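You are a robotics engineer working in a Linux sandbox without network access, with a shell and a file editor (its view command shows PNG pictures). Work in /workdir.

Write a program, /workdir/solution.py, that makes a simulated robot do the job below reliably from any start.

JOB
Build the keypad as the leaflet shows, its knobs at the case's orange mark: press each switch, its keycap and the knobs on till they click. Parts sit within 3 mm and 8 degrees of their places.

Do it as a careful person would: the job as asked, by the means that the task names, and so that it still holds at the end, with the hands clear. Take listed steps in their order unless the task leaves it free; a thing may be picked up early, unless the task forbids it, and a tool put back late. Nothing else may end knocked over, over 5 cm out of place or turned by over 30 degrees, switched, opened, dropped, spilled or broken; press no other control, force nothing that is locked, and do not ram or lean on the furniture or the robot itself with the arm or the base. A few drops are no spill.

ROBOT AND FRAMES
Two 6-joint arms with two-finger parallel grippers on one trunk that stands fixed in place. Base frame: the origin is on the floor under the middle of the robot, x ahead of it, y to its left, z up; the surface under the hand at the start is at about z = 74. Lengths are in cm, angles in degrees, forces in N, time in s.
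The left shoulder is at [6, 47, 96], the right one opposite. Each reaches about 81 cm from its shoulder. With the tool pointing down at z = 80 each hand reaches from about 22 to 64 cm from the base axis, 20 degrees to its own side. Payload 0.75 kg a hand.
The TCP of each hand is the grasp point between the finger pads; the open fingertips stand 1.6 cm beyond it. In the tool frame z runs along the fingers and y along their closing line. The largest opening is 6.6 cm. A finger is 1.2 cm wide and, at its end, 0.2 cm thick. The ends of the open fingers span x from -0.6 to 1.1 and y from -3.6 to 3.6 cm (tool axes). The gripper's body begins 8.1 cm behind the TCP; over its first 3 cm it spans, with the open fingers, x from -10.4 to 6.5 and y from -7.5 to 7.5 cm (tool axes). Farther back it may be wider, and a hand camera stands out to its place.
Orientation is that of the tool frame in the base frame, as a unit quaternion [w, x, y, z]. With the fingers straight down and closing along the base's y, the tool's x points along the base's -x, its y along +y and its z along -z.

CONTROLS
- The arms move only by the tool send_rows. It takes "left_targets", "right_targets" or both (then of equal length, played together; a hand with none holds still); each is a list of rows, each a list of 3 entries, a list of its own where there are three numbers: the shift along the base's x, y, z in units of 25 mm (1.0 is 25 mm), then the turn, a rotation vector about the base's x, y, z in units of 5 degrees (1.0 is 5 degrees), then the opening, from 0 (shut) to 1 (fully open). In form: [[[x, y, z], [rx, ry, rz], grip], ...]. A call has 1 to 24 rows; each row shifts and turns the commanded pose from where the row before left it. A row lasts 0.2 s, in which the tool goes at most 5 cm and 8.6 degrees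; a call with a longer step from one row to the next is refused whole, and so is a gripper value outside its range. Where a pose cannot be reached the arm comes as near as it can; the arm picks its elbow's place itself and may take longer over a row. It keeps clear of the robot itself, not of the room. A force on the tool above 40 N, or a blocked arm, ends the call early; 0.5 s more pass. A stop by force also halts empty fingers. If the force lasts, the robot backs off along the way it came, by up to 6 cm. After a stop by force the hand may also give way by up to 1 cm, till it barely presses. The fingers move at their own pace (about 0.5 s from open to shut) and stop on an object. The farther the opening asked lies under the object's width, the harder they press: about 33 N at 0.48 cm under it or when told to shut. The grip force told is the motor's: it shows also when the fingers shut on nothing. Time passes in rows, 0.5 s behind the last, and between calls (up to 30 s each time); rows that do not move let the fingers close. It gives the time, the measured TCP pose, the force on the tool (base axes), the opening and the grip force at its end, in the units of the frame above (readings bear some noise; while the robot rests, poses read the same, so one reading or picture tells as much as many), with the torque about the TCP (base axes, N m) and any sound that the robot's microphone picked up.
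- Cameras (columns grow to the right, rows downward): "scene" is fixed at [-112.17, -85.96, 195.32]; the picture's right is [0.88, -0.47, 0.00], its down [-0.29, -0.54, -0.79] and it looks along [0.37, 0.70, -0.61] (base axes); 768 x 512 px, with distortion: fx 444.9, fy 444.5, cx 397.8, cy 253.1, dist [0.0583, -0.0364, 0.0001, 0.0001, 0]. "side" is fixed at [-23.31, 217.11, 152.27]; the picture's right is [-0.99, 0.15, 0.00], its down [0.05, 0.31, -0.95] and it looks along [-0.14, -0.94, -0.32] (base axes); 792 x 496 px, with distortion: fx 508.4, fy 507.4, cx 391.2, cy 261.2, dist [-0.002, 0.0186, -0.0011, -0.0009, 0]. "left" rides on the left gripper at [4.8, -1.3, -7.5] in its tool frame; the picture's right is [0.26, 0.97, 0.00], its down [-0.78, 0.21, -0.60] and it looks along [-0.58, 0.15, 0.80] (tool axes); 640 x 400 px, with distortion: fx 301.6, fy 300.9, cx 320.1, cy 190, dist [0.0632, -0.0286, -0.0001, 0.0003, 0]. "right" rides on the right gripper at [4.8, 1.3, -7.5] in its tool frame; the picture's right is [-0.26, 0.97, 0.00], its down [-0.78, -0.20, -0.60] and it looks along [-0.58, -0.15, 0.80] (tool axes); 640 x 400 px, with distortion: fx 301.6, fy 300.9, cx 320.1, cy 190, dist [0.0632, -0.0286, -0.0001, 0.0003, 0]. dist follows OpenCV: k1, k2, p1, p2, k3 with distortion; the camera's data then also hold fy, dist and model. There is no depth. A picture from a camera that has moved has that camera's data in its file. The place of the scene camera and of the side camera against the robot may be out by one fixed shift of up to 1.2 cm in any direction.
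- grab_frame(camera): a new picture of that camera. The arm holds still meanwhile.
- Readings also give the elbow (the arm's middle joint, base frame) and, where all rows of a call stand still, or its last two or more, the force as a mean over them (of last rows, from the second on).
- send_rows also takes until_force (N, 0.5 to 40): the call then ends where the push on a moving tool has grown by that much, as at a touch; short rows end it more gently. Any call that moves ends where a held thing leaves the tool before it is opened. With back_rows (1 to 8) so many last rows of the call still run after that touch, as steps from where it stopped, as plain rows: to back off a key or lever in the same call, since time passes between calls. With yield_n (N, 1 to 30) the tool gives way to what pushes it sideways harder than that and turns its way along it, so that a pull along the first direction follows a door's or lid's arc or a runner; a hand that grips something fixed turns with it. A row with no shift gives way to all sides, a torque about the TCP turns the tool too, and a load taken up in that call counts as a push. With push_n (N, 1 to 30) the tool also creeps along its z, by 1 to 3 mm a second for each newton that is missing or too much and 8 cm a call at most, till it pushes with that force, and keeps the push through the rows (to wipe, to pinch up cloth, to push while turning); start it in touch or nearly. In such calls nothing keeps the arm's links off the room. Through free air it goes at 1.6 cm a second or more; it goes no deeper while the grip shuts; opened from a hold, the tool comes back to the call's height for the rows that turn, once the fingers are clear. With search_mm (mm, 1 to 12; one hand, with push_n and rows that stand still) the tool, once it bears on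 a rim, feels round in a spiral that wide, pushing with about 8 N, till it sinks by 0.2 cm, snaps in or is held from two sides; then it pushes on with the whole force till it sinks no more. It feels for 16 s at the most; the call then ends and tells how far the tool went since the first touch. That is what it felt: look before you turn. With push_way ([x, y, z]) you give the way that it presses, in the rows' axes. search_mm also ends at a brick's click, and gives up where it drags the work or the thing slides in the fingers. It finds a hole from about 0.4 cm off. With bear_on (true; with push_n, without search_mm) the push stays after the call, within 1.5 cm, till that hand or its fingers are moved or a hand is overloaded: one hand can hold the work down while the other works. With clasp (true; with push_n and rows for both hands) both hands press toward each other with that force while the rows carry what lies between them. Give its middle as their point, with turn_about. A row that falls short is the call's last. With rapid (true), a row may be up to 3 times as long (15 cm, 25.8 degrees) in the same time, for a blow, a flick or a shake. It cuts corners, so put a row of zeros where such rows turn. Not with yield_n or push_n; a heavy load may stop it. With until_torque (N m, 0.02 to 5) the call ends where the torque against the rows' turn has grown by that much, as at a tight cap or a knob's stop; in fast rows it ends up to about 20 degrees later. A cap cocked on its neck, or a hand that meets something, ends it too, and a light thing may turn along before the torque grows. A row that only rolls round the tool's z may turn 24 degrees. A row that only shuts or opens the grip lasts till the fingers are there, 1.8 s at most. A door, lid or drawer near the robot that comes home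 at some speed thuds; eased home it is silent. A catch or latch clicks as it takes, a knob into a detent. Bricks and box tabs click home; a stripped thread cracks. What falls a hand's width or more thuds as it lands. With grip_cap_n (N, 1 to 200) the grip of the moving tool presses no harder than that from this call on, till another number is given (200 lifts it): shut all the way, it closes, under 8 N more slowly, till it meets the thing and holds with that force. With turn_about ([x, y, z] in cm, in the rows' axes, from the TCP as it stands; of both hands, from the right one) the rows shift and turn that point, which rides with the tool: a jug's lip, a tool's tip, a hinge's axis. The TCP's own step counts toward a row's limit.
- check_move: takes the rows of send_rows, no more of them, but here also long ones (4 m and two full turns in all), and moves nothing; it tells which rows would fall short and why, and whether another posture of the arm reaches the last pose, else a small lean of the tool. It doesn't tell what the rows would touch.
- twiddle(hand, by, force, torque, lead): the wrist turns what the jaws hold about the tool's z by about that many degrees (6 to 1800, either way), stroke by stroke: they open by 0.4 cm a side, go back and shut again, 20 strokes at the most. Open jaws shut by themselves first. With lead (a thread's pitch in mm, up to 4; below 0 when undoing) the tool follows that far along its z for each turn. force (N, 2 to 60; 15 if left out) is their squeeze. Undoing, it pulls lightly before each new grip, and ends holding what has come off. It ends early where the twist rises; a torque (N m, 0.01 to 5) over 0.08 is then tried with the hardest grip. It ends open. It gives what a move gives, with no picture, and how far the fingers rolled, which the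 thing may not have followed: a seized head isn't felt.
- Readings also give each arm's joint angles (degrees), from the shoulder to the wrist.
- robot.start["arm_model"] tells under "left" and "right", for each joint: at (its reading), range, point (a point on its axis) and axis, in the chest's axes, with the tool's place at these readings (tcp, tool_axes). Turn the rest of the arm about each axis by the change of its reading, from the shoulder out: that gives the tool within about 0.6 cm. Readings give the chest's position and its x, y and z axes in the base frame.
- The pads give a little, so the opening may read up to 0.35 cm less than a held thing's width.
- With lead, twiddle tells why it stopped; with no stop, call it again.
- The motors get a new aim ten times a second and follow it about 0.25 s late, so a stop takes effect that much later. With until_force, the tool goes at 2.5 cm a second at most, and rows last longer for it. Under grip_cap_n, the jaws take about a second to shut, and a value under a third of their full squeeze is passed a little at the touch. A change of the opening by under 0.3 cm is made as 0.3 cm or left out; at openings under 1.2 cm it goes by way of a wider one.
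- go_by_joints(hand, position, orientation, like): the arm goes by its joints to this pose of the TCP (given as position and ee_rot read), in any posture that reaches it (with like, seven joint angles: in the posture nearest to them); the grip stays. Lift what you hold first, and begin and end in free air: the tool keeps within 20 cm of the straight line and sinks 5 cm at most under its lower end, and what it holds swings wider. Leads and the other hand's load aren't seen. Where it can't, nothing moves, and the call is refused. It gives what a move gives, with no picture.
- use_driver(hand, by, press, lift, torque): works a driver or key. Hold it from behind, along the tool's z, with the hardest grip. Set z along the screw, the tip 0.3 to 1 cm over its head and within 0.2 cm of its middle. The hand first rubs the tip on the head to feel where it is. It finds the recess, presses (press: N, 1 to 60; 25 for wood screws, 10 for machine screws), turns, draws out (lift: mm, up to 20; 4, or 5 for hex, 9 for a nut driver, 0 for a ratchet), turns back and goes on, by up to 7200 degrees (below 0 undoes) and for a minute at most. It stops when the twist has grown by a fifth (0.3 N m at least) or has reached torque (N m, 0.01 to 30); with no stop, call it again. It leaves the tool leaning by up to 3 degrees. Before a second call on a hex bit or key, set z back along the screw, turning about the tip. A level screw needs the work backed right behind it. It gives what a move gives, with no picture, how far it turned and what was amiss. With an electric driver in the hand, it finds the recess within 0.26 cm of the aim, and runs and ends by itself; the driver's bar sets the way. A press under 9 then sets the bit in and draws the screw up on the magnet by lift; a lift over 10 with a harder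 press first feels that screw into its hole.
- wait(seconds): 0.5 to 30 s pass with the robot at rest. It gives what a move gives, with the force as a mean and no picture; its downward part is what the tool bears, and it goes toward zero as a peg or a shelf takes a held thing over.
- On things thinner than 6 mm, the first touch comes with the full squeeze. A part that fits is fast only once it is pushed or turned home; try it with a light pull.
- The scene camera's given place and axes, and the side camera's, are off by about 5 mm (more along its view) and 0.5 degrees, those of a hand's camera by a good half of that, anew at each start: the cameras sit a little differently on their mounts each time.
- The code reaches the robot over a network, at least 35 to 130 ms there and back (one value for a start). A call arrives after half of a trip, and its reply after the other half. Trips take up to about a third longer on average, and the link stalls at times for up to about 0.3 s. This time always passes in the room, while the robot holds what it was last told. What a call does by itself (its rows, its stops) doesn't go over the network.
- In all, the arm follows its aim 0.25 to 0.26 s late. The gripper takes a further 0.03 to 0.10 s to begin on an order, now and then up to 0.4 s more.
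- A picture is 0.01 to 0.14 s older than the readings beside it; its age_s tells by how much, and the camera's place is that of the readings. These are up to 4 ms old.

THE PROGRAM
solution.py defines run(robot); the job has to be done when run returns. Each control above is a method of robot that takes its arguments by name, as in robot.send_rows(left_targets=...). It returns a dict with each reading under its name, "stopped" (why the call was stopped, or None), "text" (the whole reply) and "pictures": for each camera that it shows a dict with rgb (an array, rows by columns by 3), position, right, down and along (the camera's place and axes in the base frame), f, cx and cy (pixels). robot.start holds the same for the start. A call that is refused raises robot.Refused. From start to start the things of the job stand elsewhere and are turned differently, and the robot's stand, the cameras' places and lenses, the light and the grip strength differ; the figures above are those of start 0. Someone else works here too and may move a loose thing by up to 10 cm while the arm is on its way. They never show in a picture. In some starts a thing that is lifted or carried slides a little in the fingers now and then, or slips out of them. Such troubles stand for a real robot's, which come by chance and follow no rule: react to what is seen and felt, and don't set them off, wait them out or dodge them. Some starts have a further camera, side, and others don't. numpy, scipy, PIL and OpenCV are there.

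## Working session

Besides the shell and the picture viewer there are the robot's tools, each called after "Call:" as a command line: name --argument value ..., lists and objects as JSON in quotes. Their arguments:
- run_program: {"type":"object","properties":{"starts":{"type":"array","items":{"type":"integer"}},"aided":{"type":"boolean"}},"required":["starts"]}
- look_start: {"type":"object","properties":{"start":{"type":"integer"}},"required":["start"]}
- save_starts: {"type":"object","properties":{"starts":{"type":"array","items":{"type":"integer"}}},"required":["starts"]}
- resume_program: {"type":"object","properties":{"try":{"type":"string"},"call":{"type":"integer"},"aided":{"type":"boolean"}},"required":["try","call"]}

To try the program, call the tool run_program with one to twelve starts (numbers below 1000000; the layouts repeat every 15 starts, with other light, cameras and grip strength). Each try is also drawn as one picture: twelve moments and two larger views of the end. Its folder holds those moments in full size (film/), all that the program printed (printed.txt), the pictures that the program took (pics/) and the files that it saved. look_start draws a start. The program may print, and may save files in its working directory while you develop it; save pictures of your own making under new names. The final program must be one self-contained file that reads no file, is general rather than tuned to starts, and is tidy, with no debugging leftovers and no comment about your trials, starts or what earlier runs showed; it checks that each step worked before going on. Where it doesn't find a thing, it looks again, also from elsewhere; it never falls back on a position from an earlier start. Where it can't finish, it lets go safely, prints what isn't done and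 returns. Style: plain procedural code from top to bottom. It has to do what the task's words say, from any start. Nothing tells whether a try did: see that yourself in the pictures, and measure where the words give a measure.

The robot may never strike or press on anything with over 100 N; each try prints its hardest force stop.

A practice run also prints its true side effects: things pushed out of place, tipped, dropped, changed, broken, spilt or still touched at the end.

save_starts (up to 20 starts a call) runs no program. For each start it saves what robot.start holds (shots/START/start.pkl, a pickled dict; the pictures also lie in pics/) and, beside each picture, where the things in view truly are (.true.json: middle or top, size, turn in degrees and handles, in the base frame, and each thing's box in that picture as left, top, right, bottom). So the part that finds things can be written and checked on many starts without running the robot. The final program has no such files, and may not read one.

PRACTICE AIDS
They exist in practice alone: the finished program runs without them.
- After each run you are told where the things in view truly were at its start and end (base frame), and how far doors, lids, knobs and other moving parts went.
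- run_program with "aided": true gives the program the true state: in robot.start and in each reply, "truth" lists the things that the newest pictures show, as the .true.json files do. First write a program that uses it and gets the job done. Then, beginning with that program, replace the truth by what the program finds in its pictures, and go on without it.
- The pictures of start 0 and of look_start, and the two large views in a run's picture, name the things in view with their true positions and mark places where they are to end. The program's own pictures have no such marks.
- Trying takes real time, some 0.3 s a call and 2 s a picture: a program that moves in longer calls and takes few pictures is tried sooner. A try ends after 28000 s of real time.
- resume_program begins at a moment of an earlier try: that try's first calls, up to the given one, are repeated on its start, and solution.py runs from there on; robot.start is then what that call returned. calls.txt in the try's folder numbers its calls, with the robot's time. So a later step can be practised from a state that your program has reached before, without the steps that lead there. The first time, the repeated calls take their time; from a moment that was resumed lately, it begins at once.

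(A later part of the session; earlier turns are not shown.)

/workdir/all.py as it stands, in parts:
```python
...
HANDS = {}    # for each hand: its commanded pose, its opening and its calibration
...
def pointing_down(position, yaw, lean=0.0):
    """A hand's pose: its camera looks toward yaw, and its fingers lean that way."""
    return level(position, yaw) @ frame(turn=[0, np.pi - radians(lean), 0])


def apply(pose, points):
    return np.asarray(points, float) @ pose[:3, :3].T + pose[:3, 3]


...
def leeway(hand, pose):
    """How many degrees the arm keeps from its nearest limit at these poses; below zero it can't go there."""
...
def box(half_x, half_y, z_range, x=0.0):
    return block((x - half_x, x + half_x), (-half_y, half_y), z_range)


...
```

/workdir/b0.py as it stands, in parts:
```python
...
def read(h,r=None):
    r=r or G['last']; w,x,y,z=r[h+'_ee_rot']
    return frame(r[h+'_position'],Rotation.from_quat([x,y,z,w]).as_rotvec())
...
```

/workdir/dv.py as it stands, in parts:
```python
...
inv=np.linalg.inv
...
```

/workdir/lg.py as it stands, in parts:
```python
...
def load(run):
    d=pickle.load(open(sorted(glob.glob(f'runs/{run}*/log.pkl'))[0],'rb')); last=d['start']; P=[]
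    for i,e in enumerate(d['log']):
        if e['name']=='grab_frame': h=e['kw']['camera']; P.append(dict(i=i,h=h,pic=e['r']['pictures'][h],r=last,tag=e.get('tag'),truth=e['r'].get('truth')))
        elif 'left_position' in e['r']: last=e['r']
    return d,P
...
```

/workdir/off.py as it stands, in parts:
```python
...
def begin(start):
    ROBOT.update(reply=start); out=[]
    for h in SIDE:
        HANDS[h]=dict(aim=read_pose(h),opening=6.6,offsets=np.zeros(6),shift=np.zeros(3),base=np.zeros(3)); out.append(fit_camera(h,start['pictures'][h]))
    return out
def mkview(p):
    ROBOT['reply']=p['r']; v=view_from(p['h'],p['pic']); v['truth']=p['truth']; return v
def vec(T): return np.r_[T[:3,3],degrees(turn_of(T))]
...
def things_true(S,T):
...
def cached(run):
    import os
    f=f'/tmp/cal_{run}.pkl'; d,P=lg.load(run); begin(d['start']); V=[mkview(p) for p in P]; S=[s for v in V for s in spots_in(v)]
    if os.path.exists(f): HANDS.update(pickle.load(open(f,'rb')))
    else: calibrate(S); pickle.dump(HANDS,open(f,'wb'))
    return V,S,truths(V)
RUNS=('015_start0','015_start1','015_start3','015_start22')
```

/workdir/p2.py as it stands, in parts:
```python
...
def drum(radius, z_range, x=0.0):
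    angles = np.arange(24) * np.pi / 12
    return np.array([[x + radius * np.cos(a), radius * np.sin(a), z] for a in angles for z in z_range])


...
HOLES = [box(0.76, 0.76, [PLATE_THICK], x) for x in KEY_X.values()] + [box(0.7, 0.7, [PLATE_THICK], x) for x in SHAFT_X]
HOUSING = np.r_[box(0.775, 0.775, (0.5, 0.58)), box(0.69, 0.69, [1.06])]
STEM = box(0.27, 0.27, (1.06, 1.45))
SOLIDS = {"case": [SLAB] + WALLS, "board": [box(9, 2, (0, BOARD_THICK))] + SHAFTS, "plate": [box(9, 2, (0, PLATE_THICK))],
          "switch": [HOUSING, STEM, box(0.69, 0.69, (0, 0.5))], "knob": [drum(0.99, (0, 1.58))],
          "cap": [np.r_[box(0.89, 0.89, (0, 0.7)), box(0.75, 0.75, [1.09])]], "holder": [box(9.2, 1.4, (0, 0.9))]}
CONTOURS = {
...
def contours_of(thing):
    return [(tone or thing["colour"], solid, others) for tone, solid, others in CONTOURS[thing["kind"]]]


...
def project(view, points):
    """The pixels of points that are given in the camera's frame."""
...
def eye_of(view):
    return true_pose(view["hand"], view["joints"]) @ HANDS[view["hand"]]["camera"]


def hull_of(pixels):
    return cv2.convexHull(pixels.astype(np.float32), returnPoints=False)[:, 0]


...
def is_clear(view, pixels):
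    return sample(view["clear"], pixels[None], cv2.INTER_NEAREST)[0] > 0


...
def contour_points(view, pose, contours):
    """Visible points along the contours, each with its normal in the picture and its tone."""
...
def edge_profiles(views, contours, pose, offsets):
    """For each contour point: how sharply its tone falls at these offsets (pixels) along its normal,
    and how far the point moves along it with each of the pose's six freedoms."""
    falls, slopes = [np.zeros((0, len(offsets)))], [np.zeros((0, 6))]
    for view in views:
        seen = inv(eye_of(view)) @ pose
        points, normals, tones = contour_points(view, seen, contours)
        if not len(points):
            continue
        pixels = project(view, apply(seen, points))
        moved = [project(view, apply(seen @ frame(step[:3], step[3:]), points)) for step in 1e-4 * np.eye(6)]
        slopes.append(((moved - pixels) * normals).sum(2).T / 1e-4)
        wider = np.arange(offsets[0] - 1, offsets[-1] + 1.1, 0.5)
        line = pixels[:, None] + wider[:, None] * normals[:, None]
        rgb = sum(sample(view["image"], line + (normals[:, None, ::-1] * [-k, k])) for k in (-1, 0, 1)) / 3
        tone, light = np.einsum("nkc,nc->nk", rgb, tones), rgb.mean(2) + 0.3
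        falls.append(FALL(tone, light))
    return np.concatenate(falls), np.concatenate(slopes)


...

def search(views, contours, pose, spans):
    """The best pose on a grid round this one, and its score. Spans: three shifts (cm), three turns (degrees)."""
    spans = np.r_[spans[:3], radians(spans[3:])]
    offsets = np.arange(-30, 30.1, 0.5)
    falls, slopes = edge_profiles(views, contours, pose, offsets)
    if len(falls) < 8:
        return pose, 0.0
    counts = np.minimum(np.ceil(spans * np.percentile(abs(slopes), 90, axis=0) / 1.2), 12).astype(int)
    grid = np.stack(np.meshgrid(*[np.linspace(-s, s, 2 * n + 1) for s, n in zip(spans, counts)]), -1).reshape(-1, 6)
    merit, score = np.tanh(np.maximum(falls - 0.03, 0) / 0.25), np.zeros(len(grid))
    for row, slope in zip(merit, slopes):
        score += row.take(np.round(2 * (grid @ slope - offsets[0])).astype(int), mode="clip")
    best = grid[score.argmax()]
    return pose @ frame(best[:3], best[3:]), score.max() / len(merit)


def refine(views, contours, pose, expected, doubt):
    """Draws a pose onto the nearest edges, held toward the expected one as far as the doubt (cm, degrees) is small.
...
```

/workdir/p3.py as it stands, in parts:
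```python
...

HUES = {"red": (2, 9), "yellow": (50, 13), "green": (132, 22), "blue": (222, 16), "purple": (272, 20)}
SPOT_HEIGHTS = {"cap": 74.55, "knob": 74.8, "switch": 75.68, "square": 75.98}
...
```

View /workdir/v/a.png

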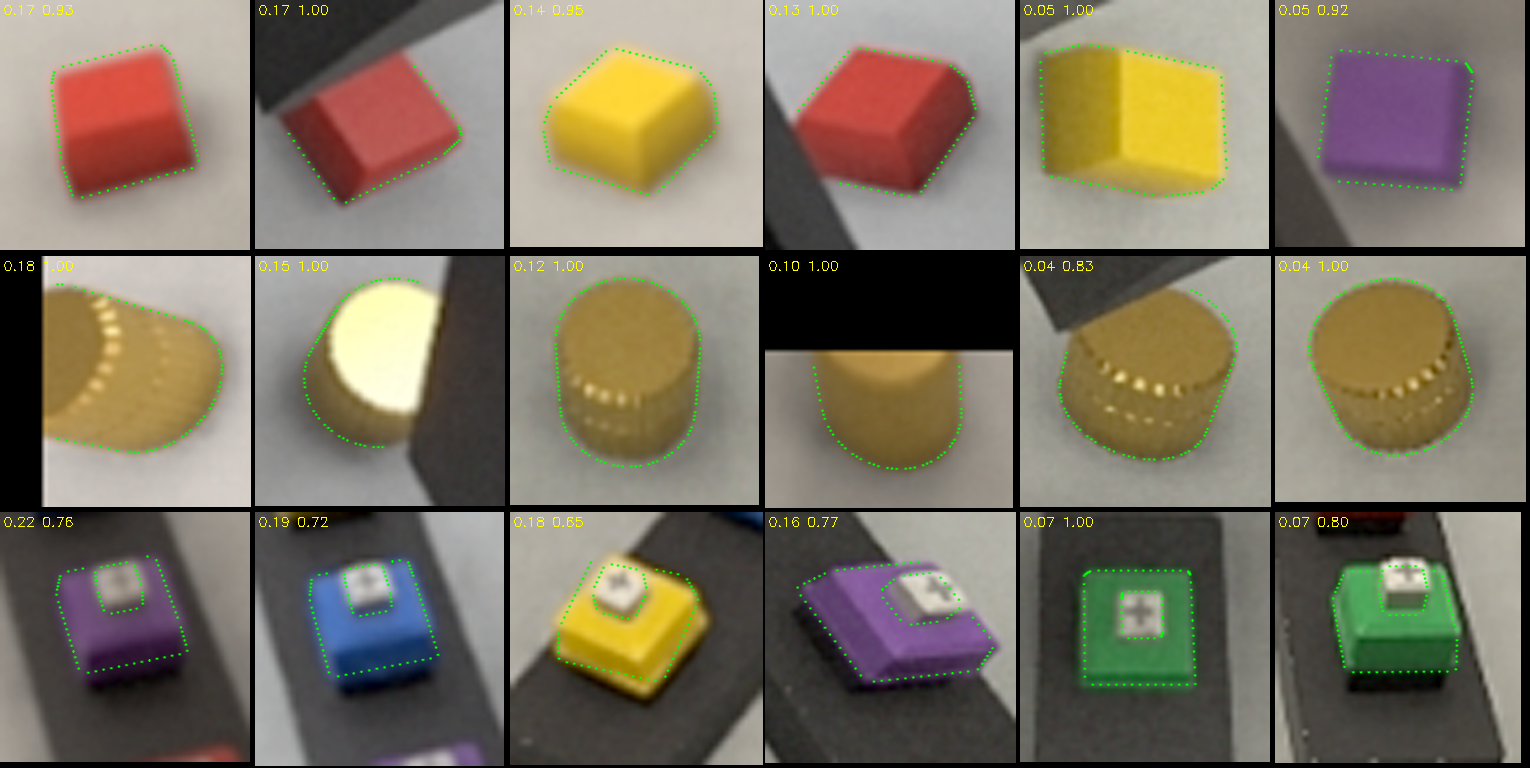

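View /workdir/v/b.png

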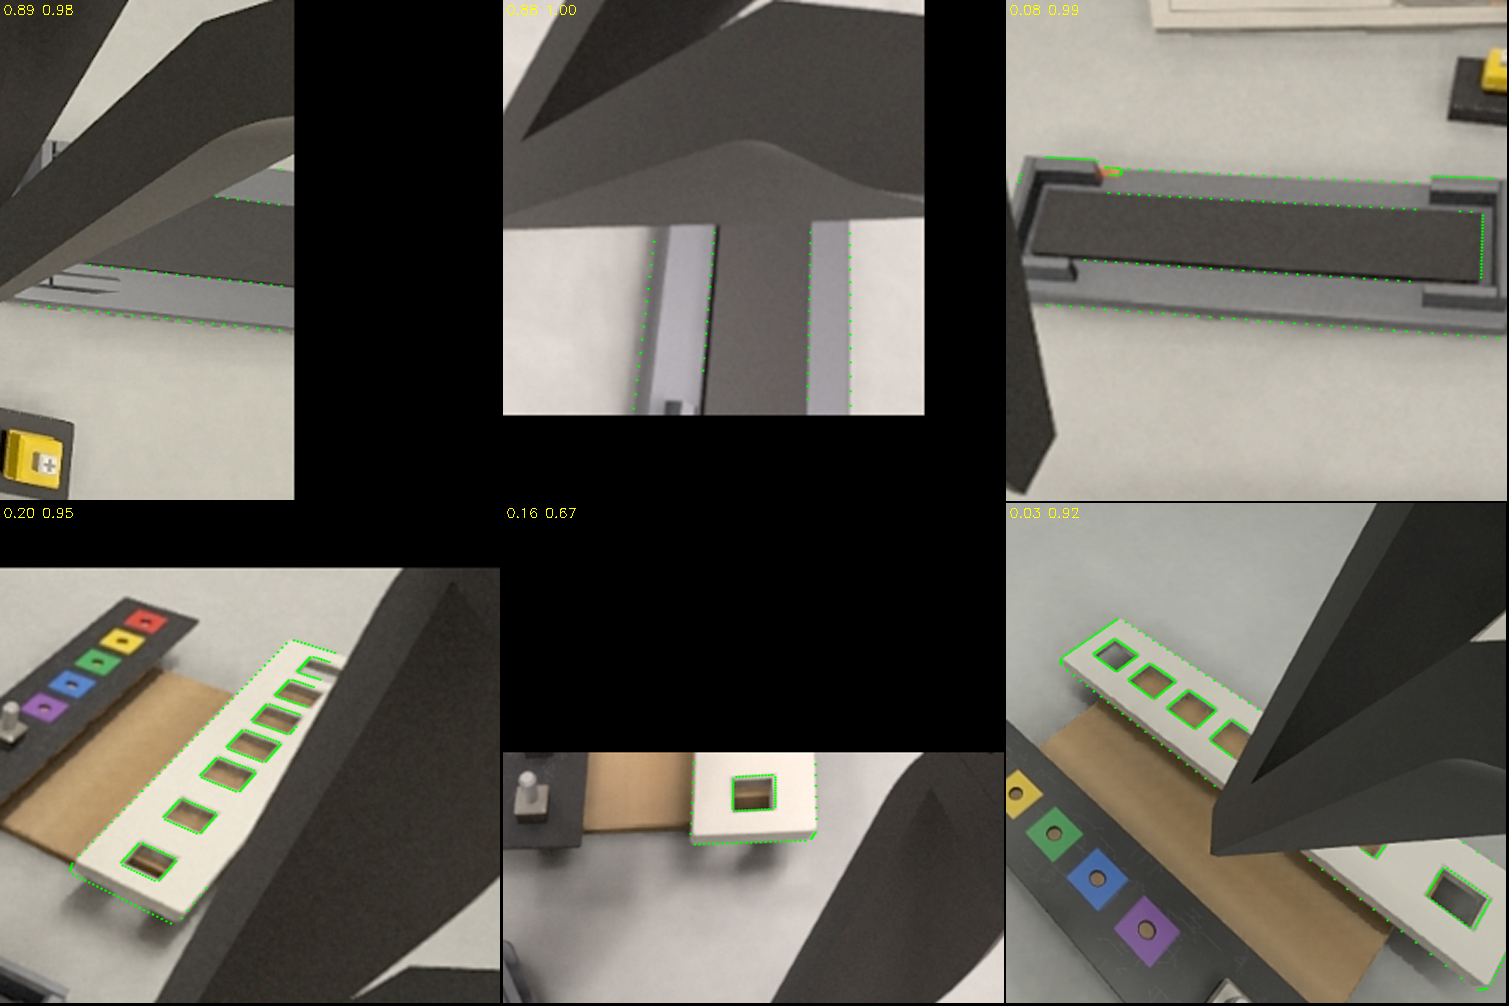

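```bash
cd /workdir && cat > t9.py <<'EOF'
import off
from off import *
I={}
for run in RUNS:
    V,S,T=cached(run); TH,G=things_true(S,T)
    for v in V: v['eye']=eye_of(v)
    for th in TH:
        c=contours_of(th); k=th['kind']
        vs=[v for v in V if norm(eye_of(v)[:3,3]-th['pose'][:3,3])<25 and (v['eye'][2,3]-75)>.65*norm(eye_of(v)[:3,3]-th['pose'][:3,3]) and len(contour_points(v,inv(eye_of(v))@th['pose'],c)[0])>40]
        if len(vs)>1: I.setdefault(k,[]).append((th,vs))
off.eye_of=eye_of=lambda v:v['eye']
def sw(p,c):
    st=box(p[5],p[5],(p[4],p[6])); return [(c,np.r_[box(p[0],p[0],(p[1],p[2])),box(p[3],p[3],[p[4]])],[st]),('light',st,[])]
MOD=dict(cap=(lambda p,c:[(c,np.r_[box(p[0],p[0],(p[4],p[1])),box(p[2],p[2],[p[3]])],[])],[.88,.6,.74,1.08,0.02]),
 knob=(lambda p,c:[('brass',drum(p[0],(p[2],p[1])),[])],[.98,1.56,.02]),switch=(sw,[.775,.58,.68,.69,1.16,.27,1.58]))
o=np.arange(-3,3.1,.5)
def miss(vs,c,P):
    f,sl=edge_profiles(vs,c,P,o); w=np.maximum(f-.6*f.max(1,keepdims=True),1e-9); return (w*o).sum(1)/w.sum(1),sl,np.tanh(np.maximum(f.max(1),0)/.2)
def F(pw,c):
    def f(t,l): t=t/(l-.3+c)**pw*(.7+c)**pw; return t[:,:-4]-t[:,4:]
    return f
np.set_printoptions(precision=3)
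for pw,cc in((0,.3),(.5,.3),(1,.3),(1,.1)):
  off.FALL=F(pw,cc); print(pw,cc)
  for k,(mod,p0) in MOD.items():
    p=np.array(p0); db=[1,1,.001,.01,.01,5 if k!='knob' else .01]
    for it in range(4):
        H=np.eye(len(p))/.05**2; g=H@(np.array(p0)-p)
        for th,vs in I[k]:
            c=mod(p,th['colour']); P=th['P']=refine(vs,c,th.get('P',th['pose']),th['pose'],db)[0]; A=[];B=[];M=[];W=[]
            for v in vs:
                Sn=inv(v['eye'])@P
                for ci,cn in enumerate(c):
                    X,N,_=contour_points(v,Sn,[cn])
                    if not len(X): continue
                    m,sl,w=miss([v],[cn],P); h=hull_of(project(v,apply(Sn,cn[1]))); a=cn[1][h]; b=cn[1][np.roll(h,-1)]
                    t=np.clip(((X[:,None]-a)*(b-a)).sum(2)/((b-a)**2).sum(1),0,1); j=norm(a+t[...,None]*(b-a)-X[:,None],axis=2).argmin(1); t=t[np.arange(len(X)),j][:,None]; J=[]
                    for e in np.eye(len(p))*1e-3:
                        s2=mod(p+e,'red')[ci][1]; J.append(((project(v,apply(Sn,s2[h][j]*(1-t)+s2[np.roll(h,-1)][j]*t))-project(v,apply(Sn,X)))*N).sum(1)/1e-3)
                    A.append(np.array(J).T);B.append(sl[:,[0,1]]);M.append(m);W.append(w/(1+m*m))
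            w=np.concatenate(W)**.5; A=np.vstack(A)*w[:,None];B=np.vstack(B)*w[:,None];M=np.concatenate(M)*w; A=A-B@np.linalg.lstsq(B,A,rcond=None)[0]; H=H+A.T@A; g=g+A.T@M
        p=p+np.linalg.solve(H,g)
    R=[]
    for th,vs in I[k]:
        c=mod(p,th['colour']); P=refine(vs,c,th['P'],th['pose'],db)[0]
        for v in vs:
            Q,s=refine([v],c,P,P,db); Q2,_=refine([v],c,Q,Q,[1,1,2]+db[3:]); e=vec(inv(P)@Q); to=(inv(P)@eye_of(v))[:2,3]; to/=norm(to); R.append([e[:2]@to,e[0]*to[1]-e[1]*to[0],e[5],Q2[2,3]-P[2,3],s.mean()])
    print('  ',k,len(R),p,np.mean(R,0),np.std(R,0))
EOF
time python t9.py
```

```text
0 0.3
   cap 74 [0.846 0.78  0.772 1.107 0.044] [-0.002  0.    -0.094 -0.006  0.984] [0.028 0.018 0.478 0.28  0.05 ]
   knob 13 [0.975 1.519 0.087] [-0.003  0.    -0.     0.09   0.999] [0.018 0.027 0.    0.211 0.004]
   switch 58 [0.763 0.532 0.906 0.605 1.403 0.275 1.637] [-0.003  0.001  0.032  0.09   0.989] [0.028 0.022 0.467 0.225 0.027]
0.5 0.3
   cap 74 [0.845 0.788 0.776 1.087 0.047] [-0.004  0.    -0.046 -0.024  0.995] [0.028 0.019 0.571 0.257 0.024]
   knob 13 [0.973 1.516 0.091] [-0.003  0.001 -0.     0.085  0.998] [0.017 0.025 0.    0.209 0.007]
   switch 58 [0.767 0.497 0.964 0.6   1.418 0.282 1.642] [-0.006  0.001  0.073  0.091  0.987] [0.028 0.021 0.628 0.323 0.024]
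1 0.3
   cap 74 [0.843 0.791 0.777 1.077 0.047] [-0.005  0.001 -0.037 -0.032  0.999] [0.028 0.02  0.66  0.266 0.01 ]
   knob 13 [0.972 1.515 0.093] [-0.006  0.002 -0.     0.143  1.   ] [0.019 0.024 0.    0.405 0.   ]
   switch 58 [0.772 0.468 1.007 0.609 1.417 0.291 1.668] [-0.006  0.001  0.246  0.096  0.945] [0.028 0.022 0.893 0.447 0.057]
1 0.1
   cap 74 [0.841 0.794 0.777 1.072 0.047] [-0.006  0.001 -0.044 -0.036  0.997] [0.028 0.021 0.681 0.278 0.011]
   knob 13 [0.97  1.515 0.094] [-0.006  0.002  0.     0.156  1.   ] [0.021 0.025 0.    0.451 0.   ]
   switch 58 [0.778 0.434 0.996 0.653 1.367 0.292 1.693] [-0.008  0.003  0.236  0.081  0.805] [0.03  0.024 1.233 0.515 0.126]
real	0m20.033s
user	0m19.910s
sys	0m0.403s
```

```bash
cd /workdir && ls runs/014_start22 old; grep -l "def approach" -r . | head; f=$(grep -l "def approach" -r runs/014_start22 old . | head -1); [ -n "$f" ] && awk '/def approach/,/def run/' $f | head -60
```

```text
old:
common.py
exp.py
kin.py

runs/014_start22:
calls.txt
film
film.png
log.pkl
pics
printed.txt
res.pkl
solution.py
./runs/012_start22/solution.py
./runs/014_start22/solution.py
def approach(h,goal,var,gaps):
    out=[]; lead=-.3
    for i,gap in enumerate(gaps):
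        q=fuse(h); T=fk(h,q); e=goal+[0,0,gap]-(T@TIP)[:3]; C=G['cmd'][h]; u0=ik(h,C); A=turn([0,0,q[0]])
        w=deg(ik(h,frame(e)@T)-q); s=np.sign(w); a=abs(w)
        u=q+rad([w[0],max(w[1],0)+lead,w[2]-.3,0,0,0]); n=12
        p0=s[0]*min(3*a[0],.13); p2=s[2]*min(2*a[2],.3-.3*a[2],.25) if a[2]<.6 else s[2]*.12
        if var==1: p2=0; n=6; u[0]+=rad(p0); p0=0
        if var==2 and a[2]<.45 and i>=len(gaps)-2: u[2]=u0[2]-rad(w[2])*.6; u[1]+=rad(w[2])*.5; p2=0; n=6
        if var==3: n=22
        b=wrist(h,u)-wrist(h,u0); p=wrist(h,u+rad([p0,-max(p2,0),p2,0,0,0]))-wrist(h,u)
        t=np.arange(1,n+1)/n; sm=lambda x:np.sin(np.pi/2*np.clip(x,0,1))
        play(h,[frame(b*[sm(x*2),sm(x*2),sm(x)]+p*min(sm(x*3),sm((1-x)*4)))@C for x in t])
        q1=fuse(h)
        if deg(q1[1]-q[1])>.1: lead=.5*lead+.5*deg(ik(h,G['cmd'][h])[1]-q1[1])
        out.append(A.T@((fk(h,q1)@TIP)[:3]-goal-[0,0,gap]))
    return out
def main(robot):
    h='right'; jump('left',tool([35,40,90],0)); rng=np.random.default_rng(0); R=[]
    for k in range(72):
        az=rng.uniform(38,60); d=rng.uniform(44,58); lean=rng.choice([0,25]); flip=k//4%2
        p=np.r_[shoulder(h)[:2]+(d+21.5*np.sin(rad(lean)))*np.array([np.cos(rad(az)),np.sin(rad(az))]),79]
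        T=tool(p,az+20*rng.choice([-1,1])+180*flip,lean*(-1)**flip)
        U=fk(h,ik(h,frame([0,0,4.5])@T)+rad([0,-.3,-.3,0,-.35,0]))
        jump(h,U)
        out=approach(h,p,k%4,[2.2,1.2,.65,.35,.15,0]); R.append((d,lean,k%4,out,deg(turn_vector(inv(T)@true(h)))))
        play(h,line(G['cmd'][h],frame([0,0,6])@G['cmd'][h],1.5))
    pickle.dump(R,open('res.pkl','wb'))
    for v in range(4):
        E=np.array([r[3] for r in R if r[2]==v])*10; print(np.c_[E.mean(0).T[:,2:],E.std(0).T[:,2:],abs(E).max(0).T[:,2:]].round(1))
```

```bash
cd /workdir && python - <<'EOF'
s=open('p2.py').read()
a=s.index('        tone, light = np.einsum'); b=s.index('def search')
s=s[:a]+'''        tone = np.einsum("nkc,nc->nk", rgb, tones)
        falls.append(tone[:, :-4] - tone[:, 4:])
    return np.concatenate(falls), np.concatenate(slopes)


'''+s[b:]
s=s.replace("np.r_[box(0.775, 0.775, (0.5, 0.58)), box(0.69, 0.69, [1.06])]","np.r_[box(0.765, 0.765, (0.54, 0.86)), box(0.69, 0.69, [1.2])]").replace("box(0.27, 0.27, (1.06, 1.45))","box(0.275, 0.275, (1.4, 1.62))")
s=s.replace("drum(0.99, (0, 1.58))","drum(0.975, (0.06, 1.54))").replace("np.r_[box(0.89, 0.89, (0, 0.7)), box(0.75, 0.75, [1.09])]","np.r_[box(0.85, 0.85, (0.03, 0.75)), box(0.77, 0.77, [1.1])]")
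open('p2.py','w').write(s)
s=open('p3.py').read()
s=s.replace('"yellow": (50, 13)','"yellow": (50, 14.5)')
open('p3.py','w').write(s)
EOF
cat > t10.py <<'EOF'
from off import *
d,P=lg.load('015_start0'); begin(d['start']); v=mkview(P[0]); h='right'
X=np.array([[x,y,75] for x in np.arange(25,66,2.) for y in np.arange(-51,12,2.)]); C=[];COV=[]
v['clear']=cv2.erode(v['clear'],np.ones((41,41)))
for x,y,z,yaw,lean in itertools.product((30,36,42,48),(-42,-34,-26,-18,-10,-4),(92,97),(-90,-45,0,45,90,135,180),(-25,-10)):
    T=pointing_down([x,y,z],yaw,lean)
    if leeway(h,T)<5: continue
    E=T@HANDS[h]['camera']; s=apply(inv(E),X); dist=norm(s,axis=1)
    C.append((x,y,z,yaw,lean)); COV.append(is_clear(v,project(v,s))&(s[:,2]>.6*dist)&(E[2,3]-75>.62*dist)&(dist<42))
COV=np.array(COV)*1; print(len(C))
val=np.array([0,1,1.45,1.55]+[1.58]*9)
for n in(4,5,6):
    best=None; rng=np.random.default_rng(0)
    for r in range(20):
        S=list(rng.choice(len(C),n))
        for it in range(4*n):
            S.pop(0); S.append(val[COV[S].sum(0)+COV].sum(1).argmax())
        c=COV[S].sum(0)
        if best is None or val[c].sum()>best[0]: best=(val[c].sum(),[C[i] for i in S],(c>0).mean(),(c>1).mean())
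    print(best)
EOF
python t10.py
```

```text
505
(np.float64(731.3499999999999), [(42, -10, 97, 135, -25), (48, -10, 97, 180, -25), (48, -26, 97, -45, -25), (42, -26, 97, -90, -25)], np.float64(0.8913690476190477), np.float64(0.43005952380952384))
(np.float64(817.76), [(42, -10, 97, 135, -25), (48, -10, 97, 180, -25), (48, -26, 97, -45, -25), (42, -26, 97, -90, -25), (48, -42, 92, 180, -25)], np.float64(0.9241071428571429), np.float64(0.6205357142857143))
(np.float64(892.65), [(48, -10, 97, 180, -25), (42, -10, 97, 135, -25), (42, -18, 92, 90, -10), (48, -26, 97, -45, -25), (48, -42, 97, 180, -25), (36, -42, 92, 90, -25)], np.float64(0.9732142857142857), np.float64(0.7321428571428571))
```

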